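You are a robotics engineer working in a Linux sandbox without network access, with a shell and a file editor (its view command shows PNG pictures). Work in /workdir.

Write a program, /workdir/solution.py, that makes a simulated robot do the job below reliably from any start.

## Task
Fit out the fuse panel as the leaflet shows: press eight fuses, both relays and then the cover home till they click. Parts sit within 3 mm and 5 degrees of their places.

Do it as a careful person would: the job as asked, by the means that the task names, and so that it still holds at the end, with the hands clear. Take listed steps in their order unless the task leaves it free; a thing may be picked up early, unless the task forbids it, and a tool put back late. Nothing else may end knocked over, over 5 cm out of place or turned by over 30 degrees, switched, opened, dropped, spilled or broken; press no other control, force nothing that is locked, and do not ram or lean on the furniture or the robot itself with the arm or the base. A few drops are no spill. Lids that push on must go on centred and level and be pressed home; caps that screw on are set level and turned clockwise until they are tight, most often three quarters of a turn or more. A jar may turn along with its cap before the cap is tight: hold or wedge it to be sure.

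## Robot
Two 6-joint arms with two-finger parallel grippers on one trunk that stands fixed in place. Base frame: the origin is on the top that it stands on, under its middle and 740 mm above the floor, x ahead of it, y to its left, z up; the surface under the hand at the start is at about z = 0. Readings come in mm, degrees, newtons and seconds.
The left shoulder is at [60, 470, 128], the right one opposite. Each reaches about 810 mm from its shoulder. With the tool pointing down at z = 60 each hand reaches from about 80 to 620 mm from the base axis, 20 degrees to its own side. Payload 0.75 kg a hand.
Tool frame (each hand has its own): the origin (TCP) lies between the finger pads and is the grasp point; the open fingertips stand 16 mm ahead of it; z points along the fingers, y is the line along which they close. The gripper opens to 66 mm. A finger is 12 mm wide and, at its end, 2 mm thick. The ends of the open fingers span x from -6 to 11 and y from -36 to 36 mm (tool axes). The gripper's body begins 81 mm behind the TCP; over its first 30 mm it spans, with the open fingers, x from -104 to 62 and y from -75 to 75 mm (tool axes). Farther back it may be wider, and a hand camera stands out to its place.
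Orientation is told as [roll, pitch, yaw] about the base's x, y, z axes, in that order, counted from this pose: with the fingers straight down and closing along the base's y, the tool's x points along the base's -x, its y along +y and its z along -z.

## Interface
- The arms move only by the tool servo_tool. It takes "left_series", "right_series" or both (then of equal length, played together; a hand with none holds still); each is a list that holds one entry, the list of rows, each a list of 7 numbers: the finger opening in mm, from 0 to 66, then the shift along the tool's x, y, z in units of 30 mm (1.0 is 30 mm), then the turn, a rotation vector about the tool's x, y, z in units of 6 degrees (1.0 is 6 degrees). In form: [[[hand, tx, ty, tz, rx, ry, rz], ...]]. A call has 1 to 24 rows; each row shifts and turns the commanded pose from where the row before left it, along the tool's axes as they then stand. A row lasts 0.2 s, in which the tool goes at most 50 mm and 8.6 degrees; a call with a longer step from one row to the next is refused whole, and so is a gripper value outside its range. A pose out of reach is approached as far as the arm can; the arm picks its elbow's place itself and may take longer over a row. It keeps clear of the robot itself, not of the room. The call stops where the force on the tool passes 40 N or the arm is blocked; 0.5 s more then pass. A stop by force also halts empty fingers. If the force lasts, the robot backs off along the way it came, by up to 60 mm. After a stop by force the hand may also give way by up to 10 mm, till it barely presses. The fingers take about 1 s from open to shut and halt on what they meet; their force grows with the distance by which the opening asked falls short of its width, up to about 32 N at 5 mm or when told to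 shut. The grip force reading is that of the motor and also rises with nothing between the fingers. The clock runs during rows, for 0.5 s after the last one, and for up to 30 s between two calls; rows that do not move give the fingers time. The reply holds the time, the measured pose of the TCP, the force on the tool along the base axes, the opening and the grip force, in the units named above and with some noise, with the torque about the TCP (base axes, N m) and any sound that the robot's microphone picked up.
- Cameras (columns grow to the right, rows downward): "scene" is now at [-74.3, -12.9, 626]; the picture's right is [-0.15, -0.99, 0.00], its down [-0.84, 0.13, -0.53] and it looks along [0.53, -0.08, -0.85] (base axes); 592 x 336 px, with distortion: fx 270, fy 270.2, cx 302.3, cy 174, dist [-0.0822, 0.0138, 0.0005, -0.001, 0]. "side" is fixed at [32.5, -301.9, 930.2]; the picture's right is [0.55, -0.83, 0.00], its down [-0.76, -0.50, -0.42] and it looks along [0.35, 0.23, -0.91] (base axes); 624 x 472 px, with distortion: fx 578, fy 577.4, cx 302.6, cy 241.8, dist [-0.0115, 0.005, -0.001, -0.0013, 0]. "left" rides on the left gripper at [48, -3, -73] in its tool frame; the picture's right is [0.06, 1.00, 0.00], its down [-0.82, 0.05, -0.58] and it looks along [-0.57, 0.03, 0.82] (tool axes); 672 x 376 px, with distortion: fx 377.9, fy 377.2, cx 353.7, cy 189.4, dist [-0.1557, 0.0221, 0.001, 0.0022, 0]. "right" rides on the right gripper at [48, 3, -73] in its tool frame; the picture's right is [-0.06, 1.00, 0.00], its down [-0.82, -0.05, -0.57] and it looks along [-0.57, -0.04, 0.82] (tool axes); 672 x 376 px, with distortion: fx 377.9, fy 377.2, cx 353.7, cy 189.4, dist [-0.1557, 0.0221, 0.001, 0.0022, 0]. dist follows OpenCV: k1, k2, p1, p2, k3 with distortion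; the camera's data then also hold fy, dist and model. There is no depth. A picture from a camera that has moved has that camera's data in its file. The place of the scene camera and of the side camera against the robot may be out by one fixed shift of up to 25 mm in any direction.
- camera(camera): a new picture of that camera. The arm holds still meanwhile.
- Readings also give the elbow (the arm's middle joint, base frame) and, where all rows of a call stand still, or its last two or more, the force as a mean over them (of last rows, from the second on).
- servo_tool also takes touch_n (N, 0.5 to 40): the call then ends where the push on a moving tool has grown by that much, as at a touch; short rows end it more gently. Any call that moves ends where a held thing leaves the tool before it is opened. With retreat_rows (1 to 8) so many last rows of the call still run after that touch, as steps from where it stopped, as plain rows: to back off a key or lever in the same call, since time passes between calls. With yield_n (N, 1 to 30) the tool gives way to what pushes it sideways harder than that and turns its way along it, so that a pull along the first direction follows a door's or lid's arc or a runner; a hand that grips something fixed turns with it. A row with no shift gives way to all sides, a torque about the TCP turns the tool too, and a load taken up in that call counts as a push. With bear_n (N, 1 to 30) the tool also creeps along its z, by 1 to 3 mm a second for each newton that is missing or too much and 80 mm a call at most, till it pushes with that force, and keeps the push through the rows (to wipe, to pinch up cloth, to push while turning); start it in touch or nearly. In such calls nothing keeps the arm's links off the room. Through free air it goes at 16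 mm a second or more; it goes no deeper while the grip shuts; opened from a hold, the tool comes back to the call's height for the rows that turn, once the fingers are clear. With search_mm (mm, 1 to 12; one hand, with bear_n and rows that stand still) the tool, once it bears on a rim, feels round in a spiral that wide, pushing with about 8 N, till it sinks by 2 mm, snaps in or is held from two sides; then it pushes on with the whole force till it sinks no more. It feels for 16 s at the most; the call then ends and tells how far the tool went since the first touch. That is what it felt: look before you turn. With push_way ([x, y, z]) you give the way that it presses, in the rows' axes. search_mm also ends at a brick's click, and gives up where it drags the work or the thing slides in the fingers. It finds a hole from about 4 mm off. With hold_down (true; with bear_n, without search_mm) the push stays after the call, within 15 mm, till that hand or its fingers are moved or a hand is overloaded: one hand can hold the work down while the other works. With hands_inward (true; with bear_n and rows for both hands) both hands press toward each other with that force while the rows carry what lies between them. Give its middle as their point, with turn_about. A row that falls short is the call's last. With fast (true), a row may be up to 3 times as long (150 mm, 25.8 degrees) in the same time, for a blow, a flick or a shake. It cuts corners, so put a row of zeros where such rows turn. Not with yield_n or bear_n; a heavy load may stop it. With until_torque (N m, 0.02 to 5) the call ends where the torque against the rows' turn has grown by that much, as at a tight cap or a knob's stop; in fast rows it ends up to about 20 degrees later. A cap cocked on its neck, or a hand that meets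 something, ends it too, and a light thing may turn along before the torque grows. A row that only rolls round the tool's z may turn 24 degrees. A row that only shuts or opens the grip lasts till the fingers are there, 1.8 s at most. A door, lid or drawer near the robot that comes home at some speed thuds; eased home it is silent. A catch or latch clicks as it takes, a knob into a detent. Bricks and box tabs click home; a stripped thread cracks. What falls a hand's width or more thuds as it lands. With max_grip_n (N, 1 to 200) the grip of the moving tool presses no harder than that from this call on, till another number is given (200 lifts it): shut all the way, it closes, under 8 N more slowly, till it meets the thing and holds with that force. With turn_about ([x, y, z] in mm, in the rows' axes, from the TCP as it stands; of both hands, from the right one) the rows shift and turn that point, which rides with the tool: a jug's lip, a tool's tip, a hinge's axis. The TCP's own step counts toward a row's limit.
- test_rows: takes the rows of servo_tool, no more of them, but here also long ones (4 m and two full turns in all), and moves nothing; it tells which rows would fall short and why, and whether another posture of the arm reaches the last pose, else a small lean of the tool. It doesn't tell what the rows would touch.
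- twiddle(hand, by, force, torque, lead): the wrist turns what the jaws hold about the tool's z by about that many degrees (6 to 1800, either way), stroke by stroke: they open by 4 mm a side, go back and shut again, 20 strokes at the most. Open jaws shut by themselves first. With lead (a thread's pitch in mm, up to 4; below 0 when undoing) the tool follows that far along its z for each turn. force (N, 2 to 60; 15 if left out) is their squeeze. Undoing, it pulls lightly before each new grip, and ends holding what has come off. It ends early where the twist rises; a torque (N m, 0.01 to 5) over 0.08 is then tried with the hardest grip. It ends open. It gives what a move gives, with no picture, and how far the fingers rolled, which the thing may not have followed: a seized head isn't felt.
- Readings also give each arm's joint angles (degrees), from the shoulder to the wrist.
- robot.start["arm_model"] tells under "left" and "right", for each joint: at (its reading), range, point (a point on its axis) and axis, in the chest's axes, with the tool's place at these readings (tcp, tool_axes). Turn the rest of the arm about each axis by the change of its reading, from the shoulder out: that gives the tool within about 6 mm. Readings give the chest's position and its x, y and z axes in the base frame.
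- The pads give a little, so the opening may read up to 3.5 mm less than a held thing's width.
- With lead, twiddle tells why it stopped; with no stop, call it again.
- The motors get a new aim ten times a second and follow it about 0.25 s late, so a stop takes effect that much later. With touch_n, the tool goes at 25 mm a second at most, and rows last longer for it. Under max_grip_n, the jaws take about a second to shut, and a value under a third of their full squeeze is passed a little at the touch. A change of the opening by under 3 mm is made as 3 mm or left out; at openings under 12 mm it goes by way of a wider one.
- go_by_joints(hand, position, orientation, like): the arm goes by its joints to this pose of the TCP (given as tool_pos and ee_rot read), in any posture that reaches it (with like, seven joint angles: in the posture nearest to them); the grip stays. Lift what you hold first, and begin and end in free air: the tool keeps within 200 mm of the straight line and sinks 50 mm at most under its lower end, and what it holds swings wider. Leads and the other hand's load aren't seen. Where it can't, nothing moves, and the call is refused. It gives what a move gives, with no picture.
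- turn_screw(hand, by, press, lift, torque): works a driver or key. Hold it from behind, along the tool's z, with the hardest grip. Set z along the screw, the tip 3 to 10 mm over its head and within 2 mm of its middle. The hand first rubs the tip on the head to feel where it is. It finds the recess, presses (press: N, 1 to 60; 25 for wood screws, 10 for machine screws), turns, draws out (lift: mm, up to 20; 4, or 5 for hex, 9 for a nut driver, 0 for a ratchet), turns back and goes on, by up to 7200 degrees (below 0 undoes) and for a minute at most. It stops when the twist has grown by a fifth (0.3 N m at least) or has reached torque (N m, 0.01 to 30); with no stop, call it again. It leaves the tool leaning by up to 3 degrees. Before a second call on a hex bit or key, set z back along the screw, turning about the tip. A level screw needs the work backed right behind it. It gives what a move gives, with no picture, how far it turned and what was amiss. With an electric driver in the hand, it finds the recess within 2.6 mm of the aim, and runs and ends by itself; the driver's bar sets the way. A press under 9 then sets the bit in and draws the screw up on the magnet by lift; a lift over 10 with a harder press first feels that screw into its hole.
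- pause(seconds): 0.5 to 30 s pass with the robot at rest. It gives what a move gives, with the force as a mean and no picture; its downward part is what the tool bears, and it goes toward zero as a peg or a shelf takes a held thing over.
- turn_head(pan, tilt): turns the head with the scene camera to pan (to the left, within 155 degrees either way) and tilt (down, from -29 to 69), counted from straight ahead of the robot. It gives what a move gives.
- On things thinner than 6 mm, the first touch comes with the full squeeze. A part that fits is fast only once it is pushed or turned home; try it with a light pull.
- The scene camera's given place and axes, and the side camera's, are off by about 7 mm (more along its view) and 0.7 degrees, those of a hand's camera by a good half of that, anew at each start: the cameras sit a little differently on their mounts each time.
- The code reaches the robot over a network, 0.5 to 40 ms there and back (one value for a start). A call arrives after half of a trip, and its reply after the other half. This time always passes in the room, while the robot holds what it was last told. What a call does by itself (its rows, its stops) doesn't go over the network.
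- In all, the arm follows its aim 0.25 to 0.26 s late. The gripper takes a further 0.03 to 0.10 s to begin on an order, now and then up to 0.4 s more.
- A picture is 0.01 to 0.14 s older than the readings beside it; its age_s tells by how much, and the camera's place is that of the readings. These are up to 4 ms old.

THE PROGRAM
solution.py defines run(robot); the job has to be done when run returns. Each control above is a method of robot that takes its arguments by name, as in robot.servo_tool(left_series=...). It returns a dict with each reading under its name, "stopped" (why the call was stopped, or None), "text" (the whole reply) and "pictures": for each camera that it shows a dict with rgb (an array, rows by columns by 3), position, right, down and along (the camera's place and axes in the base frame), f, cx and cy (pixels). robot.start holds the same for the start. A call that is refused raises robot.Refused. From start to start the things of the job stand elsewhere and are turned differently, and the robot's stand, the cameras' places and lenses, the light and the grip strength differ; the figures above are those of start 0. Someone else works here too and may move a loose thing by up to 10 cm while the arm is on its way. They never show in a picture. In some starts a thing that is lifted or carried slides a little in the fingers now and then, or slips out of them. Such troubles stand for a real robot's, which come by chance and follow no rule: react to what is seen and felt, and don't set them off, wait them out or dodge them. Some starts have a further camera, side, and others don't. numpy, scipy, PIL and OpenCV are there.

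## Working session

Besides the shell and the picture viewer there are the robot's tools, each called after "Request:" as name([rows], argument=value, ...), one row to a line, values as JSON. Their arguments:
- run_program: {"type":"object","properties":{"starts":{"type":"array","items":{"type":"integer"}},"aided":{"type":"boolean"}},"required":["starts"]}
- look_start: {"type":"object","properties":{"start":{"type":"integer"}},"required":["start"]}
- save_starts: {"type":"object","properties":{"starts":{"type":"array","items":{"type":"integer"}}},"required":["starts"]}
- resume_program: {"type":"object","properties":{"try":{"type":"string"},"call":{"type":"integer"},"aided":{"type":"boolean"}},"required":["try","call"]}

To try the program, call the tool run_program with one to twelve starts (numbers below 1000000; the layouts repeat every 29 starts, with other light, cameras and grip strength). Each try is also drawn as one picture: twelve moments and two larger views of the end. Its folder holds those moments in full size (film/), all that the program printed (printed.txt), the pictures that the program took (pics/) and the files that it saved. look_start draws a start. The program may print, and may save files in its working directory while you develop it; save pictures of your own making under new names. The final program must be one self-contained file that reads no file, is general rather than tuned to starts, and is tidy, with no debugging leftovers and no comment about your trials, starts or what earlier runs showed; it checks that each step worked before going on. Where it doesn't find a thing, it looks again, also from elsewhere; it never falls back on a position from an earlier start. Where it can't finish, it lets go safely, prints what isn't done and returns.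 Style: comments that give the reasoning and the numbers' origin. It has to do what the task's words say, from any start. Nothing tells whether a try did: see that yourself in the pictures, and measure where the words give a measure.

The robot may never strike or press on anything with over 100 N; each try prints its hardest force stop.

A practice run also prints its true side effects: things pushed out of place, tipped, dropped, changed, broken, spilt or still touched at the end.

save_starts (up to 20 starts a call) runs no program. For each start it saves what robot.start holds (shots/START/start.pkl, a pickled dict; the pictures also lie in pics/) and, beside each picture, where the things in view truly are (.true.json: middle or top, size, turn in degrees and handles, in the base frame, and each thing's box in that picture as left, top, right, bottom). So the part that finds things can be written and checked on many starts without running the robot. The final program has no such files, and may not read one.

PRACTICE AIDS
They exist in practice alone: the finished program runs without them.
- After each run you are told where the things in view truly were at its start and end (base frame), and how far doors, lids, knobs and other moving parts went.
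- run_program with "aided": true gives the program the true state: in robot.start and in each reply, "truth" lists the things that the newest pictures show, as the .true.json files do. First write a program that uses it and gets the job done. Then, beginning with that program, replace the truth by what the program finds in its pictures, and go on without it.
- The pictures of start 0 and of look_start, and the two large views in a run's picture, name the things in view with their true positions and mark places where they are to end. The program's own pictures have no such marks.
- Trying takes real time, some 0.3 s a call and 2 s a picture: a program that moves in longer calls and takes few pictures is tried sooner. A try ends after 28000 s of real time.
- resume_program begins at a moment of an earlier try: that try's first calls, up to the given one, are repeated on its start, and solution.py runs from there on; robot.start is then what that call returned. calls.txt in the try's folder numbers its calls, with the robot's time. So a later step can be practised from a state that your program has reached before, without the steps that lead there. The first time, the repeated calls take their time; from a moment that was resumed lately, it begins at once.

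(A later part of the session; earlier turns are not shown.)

```bash
cd /workdir && ls && wc -l src/* && cat build.sh && cat src/a_geom.py src/b_view.py src/c_panel.py
```

```text
__pycache__
ba2.py
ba7.py
bak
build.sh
dev.py
fitdims.py
kin.py
lint.py
mont.py
old
pics
runs
shots
solution.py
src
start0
t.py
t2.py
t_loc.py
t_sur.py
truth.py
v
vis0.py
words.py
   91 src/a_geom.py
   60 src/b_view.py
  101 src/c_panel.py
   48 src/d_chain.py
  208 src/e_arm.py
   77 src/f_outline.py
  137 src/g_room.py
  165 src/h_plan.py
   45 src/i_ready.py
  101 src/j_parts.py
   95 src/k_locate.py
   48 src/l_fixtures.py
   37 src/m_survey.py
   36 src/x_exp.py
   24 src/x_log.py
 1273 total
#!/bin/bash
cd /workdir; cat src/[a-v]_*.py $(for f in "$@"; do echo src/$f; done) > solution.py; python3 -m py_compile solution.py
python3 lint.py
import copy

import cv2
import numpy as np
from scipy import ndimage
from scipy.spatial.transform import Rotation

# ---------------------------------------------------------------- geometry
# Lengths are in mm and angles in radians unless a name says otherwise. A pose is a 4 x 4 matrix.

DEG = np.pi / 180
X, Y, Z = np.eye(3)


def vec(*values):
    return np.array(values, float)


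def rot(rotvec):
    return cv2.Rodrigues(np.asarray(rotvec, float))[0]


def rotvec(matrix):
    return Rotation.from_matrix(matrix).as_rotvec()


def pose(matrix=np.eye(3), place=(0, 0, 0)):
    result = np.eye(4)
    result[:3, :3] = matrix
    result[:3, 3] = place
    return result


def flat_pose(x, y, yaw, z=0.0):
    return pose(rot(Z * yaw), (x, y, z))


def inv(p):
    return pose(p[:3, :3].T, -p[:3, :3].T @ p[:3, 3])


def apply(p, points):
    return np.asarray(points, float) @ p[:3, :3].T + p[:3, 3]


def shifted(p, shift):
    return pose(p[:3, :3], p[:3, 3] + shift)


def nudged(p, step):
    """The pose shifted by step[:3] and turned by step[3:], both along its own axes."""
    return p @ pose(rot(step[3:]), step[:3])


def difference(a, b):
    """The step for which nudged(a, step) is b."""
    d = inv(a) @ b
    return np.r_[d[:3, 3], rotvec(d[:3, :3])]


def yaw_of(p):
    return np.arctan2(p[1, 0], p[0, 0])


def wrap(angle, period=2 * np.pi):
    return (angle + period / 2) % period - period / 2


def norm(v):
    return np.linalg.norm(v, axis=-1)


def pointing_down(yaw=0.0, lean=0.0):
    """Tool axes with the fingers down; lean > 0 lifts the side of the hand's camera."""
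    return rot(Z * yaw) @ rot(Y * (np.pi + lean))


def solve(residuals, start, steps, rounds=8, soft=None):
    """Gauss-Newton with numeric slopes; residuals beyond `soft` lose their weight (Cauchy)."""
    x = np.array(start, float)
    steps = np.broadcast_to(steps, x.shape)
    for _ in range(rounds):
        r = residuals(x)
        slopes = np.array([residuals(x + d) - r for d in np.diag(steps)]).T
        weight = np.ones_like(r) if soft is None else 1 / np.sqrt(1 + (r / soft) ** 2)
        change = np.linalg.lstsq(slopes * weight[:, None], -r * weight, rcond=None)[0]
        x += change * steps
        if np.abs(change).max() < 0.1:
            break
    return x



# ---------------------------------------------------------------- pictures

class View:
    """A picture, its lens, and the camera's pose: `given` by the robot, `pose` as best known."""

    def __init__(self, picture):
        self.rgb = picture["rgb"].astype(np.float32)
        self.focal = vec(picture["f"], picture["fy"])
        self.middle = vec(picture["cx"], picture["cy"])
        self.dist = np.array(picture["dist"], float)
        axes = np.column_stack([picture[key] for key in ("right", "down", "along")])
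        self.given = self.pose = pose(rot(rotvec(axes)), picture["position"])
        self.clear = np.ones(self.rgb.shape[:2], np.float32)  # 0 where the fingers hide the scene

    def project(self, points, camera=None):
        local = apply(inv(self.pose if camera is None else camera), points)
        depth = np.maximum(local[..., 2], 1e-3)
        x, y = local[..., 0] / depth, local[..., 1] / depth
        r2 = np.minimum(x * x + y * y, 2.5)  # beyond the picture's corners the lens model folds back
        k1, k2, p1, p2, k3 = self.dist
        radial = 1 + r2 * (k1 + r2 * (k2 + r2 * k3))
        bent = np.stack([x * radial + 2 * p1 * x * y + p2 * (r2 + 2 * x * x),
                         y * radial + 2 * p2 * x * y + p1 * (r2 + 2 * y * y)], -1)
        return np.clip(bent * self.focal + self.middle, -9999, 9999)

    def rays(self, pixels):
        """Lines of sight in the camera's axes, of depth 1."""
        bent = (np.asarray(pixels, float) - self.middle) / self.focal
        flat = cv2.undistortPointsIter(bent.reshape(-1, 1, 2), np.eye(3), self.dist, None, None,
                                       (cv2.TERM_CRITERIA_COUNT, 30, 0))[:, 0]
        return np.c_[flat, np.ones(len(flat))].reshape(bent.shape[:-1] + (3,))

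    def hit(self, pixels, height):
        rays = self.rays(pixels) @ self.pose[:3, :3].T
        return self.pose[:3, 3] + rays * ((height - self.pose[2, 3]) / rays[..., 2:])

    def shows(self, pixels):
        """Which of a list of pixels lie in the picture and beside the fingers."""
        return read_at(self.clear, pixels[None])[0] > 0.99 if len(pixels) else np.zeros(0, bool)

    def sample(self, image, points):
        """An image of this view's size, read at a grid of points in the room; 0 outside the picture."""
        return read_at(image, self.project(points))


def read_at(image, pixels):
    return cv2.remap(image, pixels.astype(np.float32), None, cv2.INTER_LINEAR)


def grid(x_span, y_span, step, height):
    """Points of a level plane: rows go along x, columns along y."""
    x, y = np.meshgrid(np.arange(x_span[0], x_span[1] + step / 2, step),
                       np.arange(y_span[0], y_span[1] + step / 2, step), indexing="ij")
    return np.stack([x, y, np.full(x.shape, float(height))], -1)


def within(points, centre, half):
    return (np.abs(points[..., :len(half)] - centre) <= half).all(-1)


# ---------------------------------------------------------------- the panel
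# The panel is screwed down, so it serves as the frame of the room: the origin is on the table
# under its middle, x points away from the robot, y to the left. All sizes were measured in
# rectified pictures.

PLATE_TOP = 40.0
PLATE, TIER, BOARD = vec(51, 94), vec(57, 100), vec(72, 118)  # half sizes of its three steps
FAR, NEAR = 30.0, -17.0  # x of the two rows of sockets

# The leaflet's steps 2 to 4 in its order: the part and the middle of its socket.
SOCKETS = [("green", FAR, -27), ("orange", FAR, 6), ("blue", FAR, 39), ("red", FAR, 72),
           ("blue", NEAR, -27), ("red", NEAR, 6), ("yellow", NEAR, 39), ("brown", NEAR, 72),
           ("relay", FAR, -68), ("relay", NEAR, -68)]

# The white words by the sockets are sharp landmarks: x and y of the ink's centroid, y of the
# word's middle, and its length. All are 7 mm high, and each pair of rows is one label.
WORDS = np.array([
    (21.22, 72.67, 72.4, 17.8), (12.89, 72.37, 72.4, 13.0),  # PUMP 10 A
    (21.02, 39.52, 39.4, 21.1), (12.92, 39.55, 39.5, 13.0),  # FRIDGE 15 A
    (20.97, 6.34, 6.3, 17.3), (12.79, 6.43, 6.4, 9.6),  # HOOD 5 A
    (20.87, -26.89, -26.8, 16.5), (12.84, -26.62, -26.8, 13.8),  # SLIDE 30 A
    (16.65, -67.72, -68.0, 17.9), (8.19, -67.41, -68.0, 18.6),  # PUMP RELAY
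    (-26.21, 71.98, 72.3, 21.3), (-34.50, 71.96, 72.4, 14.5),  # LIGHTS 7.5 A
    (-25.90, 39.56, 39.3, 14.5), (-34.52, 39.95, 39.6, 13.9),  # STEP 20 A
    (-26.20, 6.19, 6.4, 10.9), (-34.45, 6.29, 6.3, 13.1),  # FAN 10 A
    (-26.15, -26.76, -26.7, 22.5), (-34.45, -26.76, -26.8, 13.0),  # HEATER 15 A
    (-30.44, -67.79, -68.0, 14.5), (-38.74, -67.36, -68.0, 18.6)])  # STEP RELAY


def match_panel(view, x_span, y_span, yaws, scales=(1.0,)):
    """Lay the picture flat and slide a drawing of the ten labels over its small bright spots.

    Returns the correlation, the panel's pose and the scale at which it fits best.
    """
    step, half = 2.0, vec(56, 100)
    stencil = grid(*np.c_[-half, half], step, PLATE_TOP)
    area = grid(x_span + half[0] * vec(-1, 1), y_span + half[1] * vec(-1, 1), step, PLATE_TOP)
    light = view.sample(cv2.GaussianBlur(view.rgb.min(2), (0, 0), 0.8), area) + 8
    ground = cv2.morphologyEx(light, cv2.MORPH_OPEN, np.ones((11, 11)))  # 22 mm: higher than a label
    ink = np.clip(np.log(light / ground), 0, 0.7) * (view.sample(view.clear, area) > 0.99)
    best = 0.0, np.eye(4), 1.0
    for yaw in yaws:
        for scale in scales:
            local = stencil @ rot(Z * yaw) / scale
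            drawing = np.any([within(local, (x, y), (4, length / 2)) for x, _, y, length in WORDS], axis=0)
            scores = cv2.matchTemplate(ink, cv2.GaussianBlur(np.float32(drawing), (0, 0), 1), cv2.TM_CCOEFF_NORMED)
            row, column = np.unravel_index(scores.argmax(), scores.shape)
            if scores.max() > best[0]:
                best = scores.max(), flat_pose(x_span[0] + row * step, y_span[0] + column * step, yaw), scale
    return best


def sight_words(view, rough):
    """Centroids of the words (if rough: of whole labels) that are in full view: (points, pixels)."""
    white = view.rgb.min(2)  # coloured fuses are dark in their weakest channel
    points, pixels = [], []
    for words in WORDS.reshape(-1, 2 if rough else 1, 4):
        x, y = np.average(words[:, :2], axis=0, weights=words[:, 3])
        half = vec(np.ptp(words[:, 0]) / 2 + 3.5, words[:, 3].max() / 2)
        middle = vec(words[:, 0].mean(), words[0, 2])
        reach = half + (vec(6, 5) if rough else vec(0.6, 2))  # lines are 1.2 apart, labels over 10
        window = grid(*np.c_[middle - reach, middle + reach], 0.25, PLATE_TOP)
        if view.sample(view.clear, window)[within(window, middle, half + 0.5)].min() < 0.99:
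            continue
        patch = view.sample(white, window) * (view.sample(view.clear, window) > 0.99)
        ground, peak = np.percentile(patch[patch > 0], (15, 97))
        ink = np.clip((patch - ground) / (peak - ground + 1) - 0.2, 0, 0.6)
        inked = window[ink > 0.25][:, :2]
        # A word that is partly hidden, or has something bright beside it, has the wrong size.
        if peak < 1.6 * ground or not len(inked) or np.abs(np.ptp(inked, axis=0) - 2 * half).max() > (4 if rough else 1.3):
            continue
        points.append((x, y, PLATE_TOP))
        pixels.append(view.project(np.average(window.reshape(-1, 3), axis=0, weights=ink.ravel())))
    return np.reshape(points, (-1, 3)), np.reshape(pixels, (-1, 2))


def fit_camera(view, doubt, passes):
    """Correct view.pose by the words, given its doubt (mm, radians). Returns how many words agree."""
    before, spread = view.pose, np.repeat(doubt, 3)
    for rough in passes:
        points, pixels = sight_words(view, rough)
        if not len(points):
            return 0
        noise = 1.5 if rough else 0.3  # pixels

        def residuals(step):
            return np.r_[(view.project(points, nudged(before, step)) - pixels).ravel() / noise, step / spread]

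        start = solve(residuals, difference(before, view.pose), np.repeat((0.05, 2e-4), 3), 2)
        view.pose = nudged(before, solve(residuals, start, np.repeat((0.05, 2e-4), 3), soft=2))
    return int((norm(view.project(points) - pixels) < 1.2).sum())


def lock_on(view):
    """Find the camera's pose from the panel when it may be off by several cm and degrees."""
    _, seen, scale = match_panel(view, (-70, 70), (-70, 70), np.arange(-9, 10, 3) * DEG, (0.92, 0.96, 1, 1.04, 1.08))
    view.pose = inv(seen) @ view.pose
    view.pose[:3, 3] = (view.pose[:3, 3] - Z * PLATE_TOP) / scale + Z * PLATE_TOP
    return fit_camera(view, (30, 6 * DEG), (True, True, True, False, False))
```

```bash
cd /workdir && cat src/d_chain.py src/e_arm.py src/f_outline.py
```

```text
# ---------------------------------------------------------------- arms

class Chain:
    """One arm as waist, shoulder, elbow and a roll-pitch-roll wrist, with sizes from arm_model.

    Joint values are those of the right arm; the left one, its mirror image, counts three of them
    the other way round.
    """

    def __init__(self, model, chest):
        used = [0, 1, 3, 4, 5, 6]
        points = np.array(model["point"])[used]
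        mirror = np.sign(model["axis"][0][2])
        self.shoulder = points[1] + chest
        upper, fore = points[2] - points[1], points[4] - points[2]
        self.lengths = norm(upper), norm(fore), norm(model["tcp"] - points[4])
        self.crank = np.arccos(upper[2] / norm(upper)) * np.sign(upper[:2] @ fore[:2]) - model["at"][1] * DEG
        limits = np.array(model["range"])[used] * vec(mirror, 1, 1, mirror, 1, mirror)[:, None] * DEG
        self.low, self.high = limits.min(1), limits.max(1)
        # Turned more than 77 degrees inward the waist meets the robot's body (test_rows says so).
        self.low[0], self.high[0] = sorted(vec(-60, 76) * mirror * DEG)

    def elbow(self, q):
        return self.shoulder + rot(Z * q[0]) @ rot(Y * (q[1] + self.crank)) @ Z * self.lengths[0]

    def forward(self, q):
        fore = rot(Z * q[0]) @ rot(Y * (q[1] + q[2]))
        axes = fore @ rot(Z * q[3]) @ rot(Y * q[4]) @ rot(Z * q[5])
        return pose(axes, self.elbow(q) + fore[:, 2] * self.lengths[1] + axes[:, 2] * self.lengths[2])

    def joints(self, p):
        """Joint values with the elbow up and the wrist bent down; a wrist out of reach is pulled in."""
        upper, fore, hand = self.lengths
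        wrist = p[:3, 3] - p[:3, 2] * hand - self.shoulder
        span = min(norm(wrist), upper + fore - 1e-6)
        slope = np.arctan2(norm(wrist[:2]), wrist[2])
        at_shoulder = np.arccos(np.clip((upper ** 2 + span ** 2 - fore ** 2) / (2 * upper * span), -1, 1))
        at_wrist = np.arccos(np.clip((fore ** 2 + span ** 2 - upper ** 2) / (2 * fore * span), -1, 1))
        waist, lift = np.arctan2(wrist[1], wrist[0]), slope - at_shoulder - self.crank
        m = (rot(Z * waist) @ rot(Y * (slope + at_wrist))).T @ p[:3, :3]
        return vec(waist, lift, slope + at_wrist - lift, np.arctan2(m[1, 2], m[0, 2]),
                   np.arccos(np.clip(m[2, 2], -1, 1)), np.arctan2(m[2, 1], -m[2, 0]))

    def margin(self, q):
        """How far the joints are from their stops, a stretched elbow and a straight wrist."""
        return min((q - self.low).min(), (self.high - q).min(), q[2] - self.crank - 14 * DEG, q[4] - 15 * DEG)



class Setback(Exception):
    """A step did not work out; the caller makes the arm safe, looks again and tries anew."""


OPEN = 66.0
TIP_HALF = 5.0  # a finger ends in a straight edge 10 mm long, along the hand's x

# Outline of a finger, measured in the other hand's pictures: depth behind the tip, x from and to,
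# and y of the inner and outer face beyond half the opening.
FINGER = np.array([(0, -5, 5, 0, 1.5), (25, -15, 13, 1.5, 13), (45, -23, 22, 3, 22), (65, -31, 34, 5, 24),
                   (85, -33, 34, 6, 24)])

# Joint stiffness in N mm per radian, from the force readings against the joints' lag.
STIFFNESS = vec(400, 150, 250, 100, 200, 50) * 1e3

# Friction lets a joint stand still while its aim turns round; this is a little under that angle.
SLACK = vec(0.25, 1.0, 0.6, 0, 0, 0) * DEG


class Arm:
    """An arm with its camera. Its `hand` pose lies in the panel's frame, midway between the tips.

    The readings are off by some mm and degrees, so the hand is reckoned through a model that is
    fitted to views of the panel: base pose, an offset for each joint, and the camera's mount. The
    tips are then measured in the camera's own picture, which ties them to all that it sees.
    """

    def __init__(self, robot, side, panel):
        self.robot, self.side = robot, side
        self.chain = Chain(robot.start["arm_model"][side], robot.start["chest position"])
        self.read(robot.start)
        self.given_mount = inv(self.chain.forward(self.q)) @ View(robot.start["pictures"][side]).given
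        self.first_base = inv(panel)
        self.model = np.zeros(18)
        self.base, self.offsets, self.mount = self.unpack(self.model)
        self.tips = inv(self.given_mount) @ pose(place=16 * Z)  # the hand's pose as the camera sees it
        self.tips_doubt = 8.0
        self.trim = np.eye(4)  # what the last close look at the panel adds to the model
        self.sightings, self.brightest, self.ready = [], 0, False
        self.aim, self.gap_aim, self.clicks = self.q, OPEN, 0
        self.resume()

    # ---- model

    def unpack(self, model):
        return nudged(np.eye(4), model[:6]) @ self.first_base, model[6:12], nudged(self.given_mount, model[12:])

    def camera_at(self, q):
        return self.trim @ self.base @ self.chain.forward(q + self.offsets) @ self.mount

    def hand_at(self, q):
        return self.camera_at(q) @ self.tips

    def joints_for(self, hand):
        return self.chain.joints(inv(self.trim @ self.base) @ hand @ inv(self.mount @ self.tips)) - self.offsets

    @property
    def hand(self):
        return self.hand_at(self.q)

    def learn(self, view):
        """Fit the model anew, with one more view whose pose is known from the panel."""
        self.sightings.append((self.q, view.pose @ self.tips))
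        # Doubts: the first guess of the panel on a level table, the joints' zeros, the mount.
        doubt = np.r_[30, 30, 2, vec(0.2, 0.2, 4, 2, 2, 2, 2, 2, 2) * DEG, 6, 6, 6, vec(0.6, 0.6, 0.6) * DEG]
        scatter = np.repeat((0.5, 0.3 * DEG), 3)

        def residuals(model):
            base, offsets, mount = self.unpack(model)
            misses = [difference(seen, base @ self.chain.forward(q + offsets) @ mount @ self.tips) / scatter
                      for q, seen in self.sightings]
            return np.r_[np.ravel(misses), model / doubt]

        self.model = solve(residuals, self.model, doubt / 100, 4, 3 if len(self.sightings) > 4 else None)
        self.base, self.offsets, self.mount = self.unpack(self.model)

    # ---- seeing

    def framed(self, picture, gap):
        """A view of this hand's camera, with the fingers at that opening masked out."""
        view = View(picture)
        view.pose = self.camera_at(self.q)
        for way in (-1, 1):
            outline = np.array([[(x, way * (gap / 2 + y), -row[0]) for x in row[1:3] for y in row[3:]] for row in FINGER])
            for piece in zip(outline, outline[1:]):
                ahead = np.maximum(apply(self.tips, np.vstack(piece)), (-np.inf, -np.inf, 6))  # their roots lie beside the lens
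                pixels = view.project(ahead, np.eye(4))
                cv2.fillConvexPoly(view.clear, cv2.convexHull(pixels.round().astype(np.int32)), 0)
        margin = 2 * int(4 * self.tips_doubt) + 1  # a mm at the tips is four pixels
        view.clear = cv2.erode(view.clear, np.ones((margin, margin)))
        return view

    def look(self):
        view = self.framed(self.robot.camera(camera=self.side)["pictures"][self.side], self.gap)
        if self.gap > OPEN - 1:
            self.brightest = np.maximum(self.brightest, view.rgb.mean(2))
        return view

    def find_tips(self, view):
        """Measure the open fingers' tips: they are what stayed dark in all pictures so far."""
        corners = []
        for way in (-1, 1):
            expected = view.project(apply(self.tips, (TIP_HALF, way * OPEN / 2, 0)), np.eye(4))
            window = expected + grid((-70, 70), (-70, 70), 0.25, 0)[..., :2]
            patch = cv2.GaussianBlur(read_at(self.brightest, window), (0, 0), 1.5)
            dark, light = np.percentile(patch, (8, 70))
            labels, _ = ndimage.label(patch < (dark + light) / 2)
            finger = window[labels == np.bincount(labels[labels > 0], minlength=2).argmax()]
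            if light < 1.5 * dark or not len(finger):
                return False
            corners.append(finger[np.argmax(finger @ vec(-way, -1))] + vec(-way, -1) * 0.4)  # blur rounds it off
        rays = view.rays(corners)
        depths, miss = np.linalg.lstsq(np.c_[-rays[0], rays[1]], OPEN * self.tips[:3, 1], rcond=None)[:2]
        found = pose(self.tips[:3, :3], depths @ rays / 2 - TIP_HALF * self.tips[:3, 0])
        if miss[0] > 1.5 ** 2 or norm(difference(self.tips, found)) > 20:
            return False
        self.sightings = [(q, seen @ inv(self.tips) @ found) for q, seen in self.sightings]
        self.tips, self.tips_doubt = found, 1.0
        return True

    # ---- moving

    def read(self, reply):
        axes = Rotation.from_euler("xyz", reply[self.side + "_ee_rot"], degrees=True).as_matrix()
        self.q = self.chain.joints(pose(axes @ pointing_down(), reply[self.side + "_tool_pos"]))
        self.gap = reply[self.side + "_finger_gap"]
        self.force = np.array(reply[self.side + "_force"])
        self.reply = reply

    def resume(self):
        """Rows count from the robot's own aim, which a stop changes: set it to where the arm is."""
        tool = self.chain.forward(self.q)
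        angles = Rotation.from_matrix(tool[:3, :3] @ pointing_down().T).as_euler("xyz", degrees=True)
        self.aim, self.slack = self.q, np.zeros(6)
        self.read(self.robot.go_by_joints(hand=self.side, position=tool[:3, 3].tolist(), orientation=angles.tolist(),
                                          like=self.reply[self.side + "_joint angles"]))

    def play(self, path, gap=None):
        """Go through a list of joint values, in as many rows as the servo's limits ask for."""
        self.gap_aim = self.gap_aim if gap is None else float(np.clip(gap, 0, OPEN))
        rows = []
        for goal in path:
            count = 1
            while True:
                poses = [self.chain.forward(q) for q in np.linspace(self.aim, goal, count + 1)]
                steps = np.array([difference(a, b) for a, b in zip(poses, poses[1:])])
                excess = max(norm(steps[:, :3]).max() / 40, norm(steps[:, 3:]).max() / (8.4 * DEG))
                if excess <= 1:
                    break
                count = max(count + 1, int(count * excess))
            rows += [[self.gap_aim, *(step[:3] / 30).tolist(), *(step[3:] / (6 * DEG)).tolist()] for step in steps]
            self.slack = np.clip(self.slack + goal - self.aim, -SLACK / 2, SLACK / 2)
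            self.aim = goal
        for first in range(0, len(rows), 24):
            self.read(self.robot.servo_tool(**{self.side + "_series": [rows[first:first + 24]]}))
            self.clicks += any(sound in str(self.reply.get("heard")) for sound in ("snap", "click"))
            if self.reply["stopped"] or "out of reach" in self.reply["text"]:
                self.aim = self.q
                raise Setback(self.reply["stopped"] or "the arm fell short")

    def rest(self, rows=1, gap=None):
        self.play([self.aim] * rows, gap)

    def line(self, start, goal, pace=15.0):
        """Joint values along a straight way between two hand poses, `pace` mm a row."""
        step = difference(start, goal)
        count = int(np.ceil(max(norm(step[:3]) / pace, norm(step[3:]) / (4 * DEG), 1)))
        return [self.joints_for(nudged(start, step * k / count)) for k in range(1, count + 1)]

    def shift(self, by, pace=15.0, gap=None):
        aimed = self.hand_at(self.aim)
        self.play(self.line(aimed, shifted(aimed, by), pace), gap)

    def steer(self, goal):
        """Turn each joint by what it is off; one that turns round has its slack taken up as well."""
        hand = self.hand
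        turn = rotvec(goal[:3, :3] @ hand[:3, :3].T)
        turn *= np.clip(1 - 0.4 * DEG / (norm(turn) + 1e-9), 0, 0.8)  # the servo is deaf to 0.4 degrees
        want = self.joints_for(pose(rot(turn) @ hand[:3, :3], goal[:3, 3])) - self.q
        take_up = (np.sign(want) * SLACK / 2 - self.slack) * np.clip(np.abs(want) / (0.08 * DEG), 0, 1)
        count = 1 + int(norm(goal[:3, 3] - hand[:3, 3]) / 10)
        self.play(np.linspace(self.aim + take_up, self.aim + take_up + want, count + 1)[1:])

    def sink(self, goal, within=0.6):
        """Come down onto a pose in shrinking steps; false if something holds the hand up before.

        The shoulder's slack is over a centimetre in height, so fine moves only ever go down.
        """
        stuck = 0.0
        for _ in range(12):
            miss = self.hand[:3, 3] - goal[:3, 3]
            if miss[2] < 0.5 and (norm(miss[:2]) < within or miss[2] < -0.5):
                break
            drop = max(miss[2] - max(min(0.3 * miss[2], 4), 2 * (norm(miss[:2]) - within)) * (miss[2] > 1.5), 0)
            self.steer(shifted(goal, Z * (miss[2] - drop)))
            sunk = miss[2] + goal[2, 3] - self.hand[2, 3]
            stuck = stuck + drop if sunk < 0.25 * drop else 0.0
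            if stuck > 5:
                return False
        return True

    def yielding(self, force, point):
        """How far to aim the joints ahead so that their springs push with `force` at `point`."""
        local = apply(inv(self.hand), point)
        slopes = [(apply(self.hand_at(self.q + d), local) - point) / 1e-4 for d in np.eye(6) * 1e-4]
        return np.array(slopes) @ force / STIFFNESS

# ---------------------------------------------------------------- outlines

def corners_of(box):
    return np.array(np.meshgrid(*box, indexing="ij"), float).reshape(3, -1).T


def outline(view, corners, p):
    """Points on the silhouette of some convex solids at pose p, a few pixels apart, and the outward normals."""
    pixels = [view.project(apply(p, c)).astype(np.float32) for c in corners]
    hulls = [cv2.convexHull(uv, returnPoints=False)[:, 0] for uv in pixels]
    sides = []
    for uv, hull in zip(pixels, hulls):
        along = uv[np.roll(hull, -1)] - uv[hull]
        sides.append(along[:, ::-1] * vec(1, -1) / (norm(along)[:, None] + 1e-9))
    points, normals = [np.zeros((0, 3))], [np.zeros((0, 2))]
    for k, hull in enumerate(hulls):
        for a, b, normal in zip(hull, np.roll(hull, -1), sides[k]):
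            length = norm(pixels[k][b] - pixels[k][a])
            if not 4 < length < 1000:
                continue
            share = np.linspace(2, length - 2, min(int(length / 2), 30))[:, None] / length
            line = corners[k][a] + share * (corners[k][b] - corners[k][a])
            just_outside = view.project(apply(p, line)) + 0.2 * normal
            for uv, other, outward in zip(pixels, hulls, sides):
                covered = (((just_outside[:, None] - uv[other]) * outward).sum(-1) < 0).all(1)
                line, just_outside = line[~covered], just_outside[~covered]
            points.append(line)
            normals.append(np.tile(normal, (len(line), 1)))
    return np.vstack(points), np.vstack(normals)


def find_edges(image, pixels, normals, reach, floor):
    """Where, along each normal, an image of `how much like the thing` drops to nothing.

    The drop is judged against the level inside, so that a dim face counts as much as a bright one.
    Returns the offsets in pixels and whether a drop above `floor` was there.
    """
    steps = np.arange(-reach - 2, reach + 2.1, 0.5)
    lines = pixels[:, None] + normals[:, None] * steps[:, None]
    sideways = normals[:, None, ::-1] * vec(1, -1)
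    profile = np.mean([read_at(image, lines + side * sideways) for side in (-1, 0, 1)], axis=0)
    drop = profile[:, :-8] - profile[:, 8:]
    slope = np.maximum(profile[:, :-2] - profile[:, 2:], 0)
    score = drop * slope[:, 3:-3] / (np.abs(profile[:, :-8]) + np.abs(profile[:, 8:]) + 4 * floor) ** 1.7
    best, each = score.argmax(1), np.arange(len(pixels))
    near = best[:, None] + np.arange(7)
    weight = slope[each[:, None], near] ** 2 + 1e-12
    return (weight * steps[1:-1][near]).sum(1) / weight.sum(1), drop[each, best] > floor


def fit_outline(layers, prior, doubt, reaches, start=None):
    """The pose, near `prior` within `doubt` (six values along its axes), whose outlines fit best.

    A layer is (view, image, floor, solids). Returns the pose and, for each layer, the share of its
    visible outline that lies on an edge.
    """
    step = np.zeros(6) if start is None else difference(prior, start)
    for reach in reaches:
        sightings = []
        for view, image, floor, solids in layers:
            points, normals = outline(view, solids, nudged(prior, step))
            pixels = view.project(apply(nudged(prior, step), points))
            visible = view.shows(pixels)
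            points, normals, pixels = points[visible], normals[visible], pixels[visible]
            offsets, found = find_edges(image, pixels, normals, reach, floor) if len(points) else (np.zeros(0), [])
            edges = pixels + normals * offsets[:, None]
            sightings.append((view, points[found], normals[found], edges[found], len(points)))

        def misses(s):
            p = nudged(prior, s)
            return [((view.project(apply(p, points)) - edges) * normals).sum(1) for view, points, normals, edges, _ in sightings]

        noise, count = 0.2 + 0.15 * reach, sum(map(len, misses(step)))
        step = solve(lambda s: np.r_[np.concatenate(misses(s)) / noise, s / doubt], step, np.repeat((0.02, 1e-3), 3), 5,
                     np.r_[np.ones(count), np.full(6, 9)])
    return nudged(prior, step), [(np.abs(miss) < 1).sum() / max(seen[-1], 12) for miss, seen in zip(misses(step), sightings)]
```

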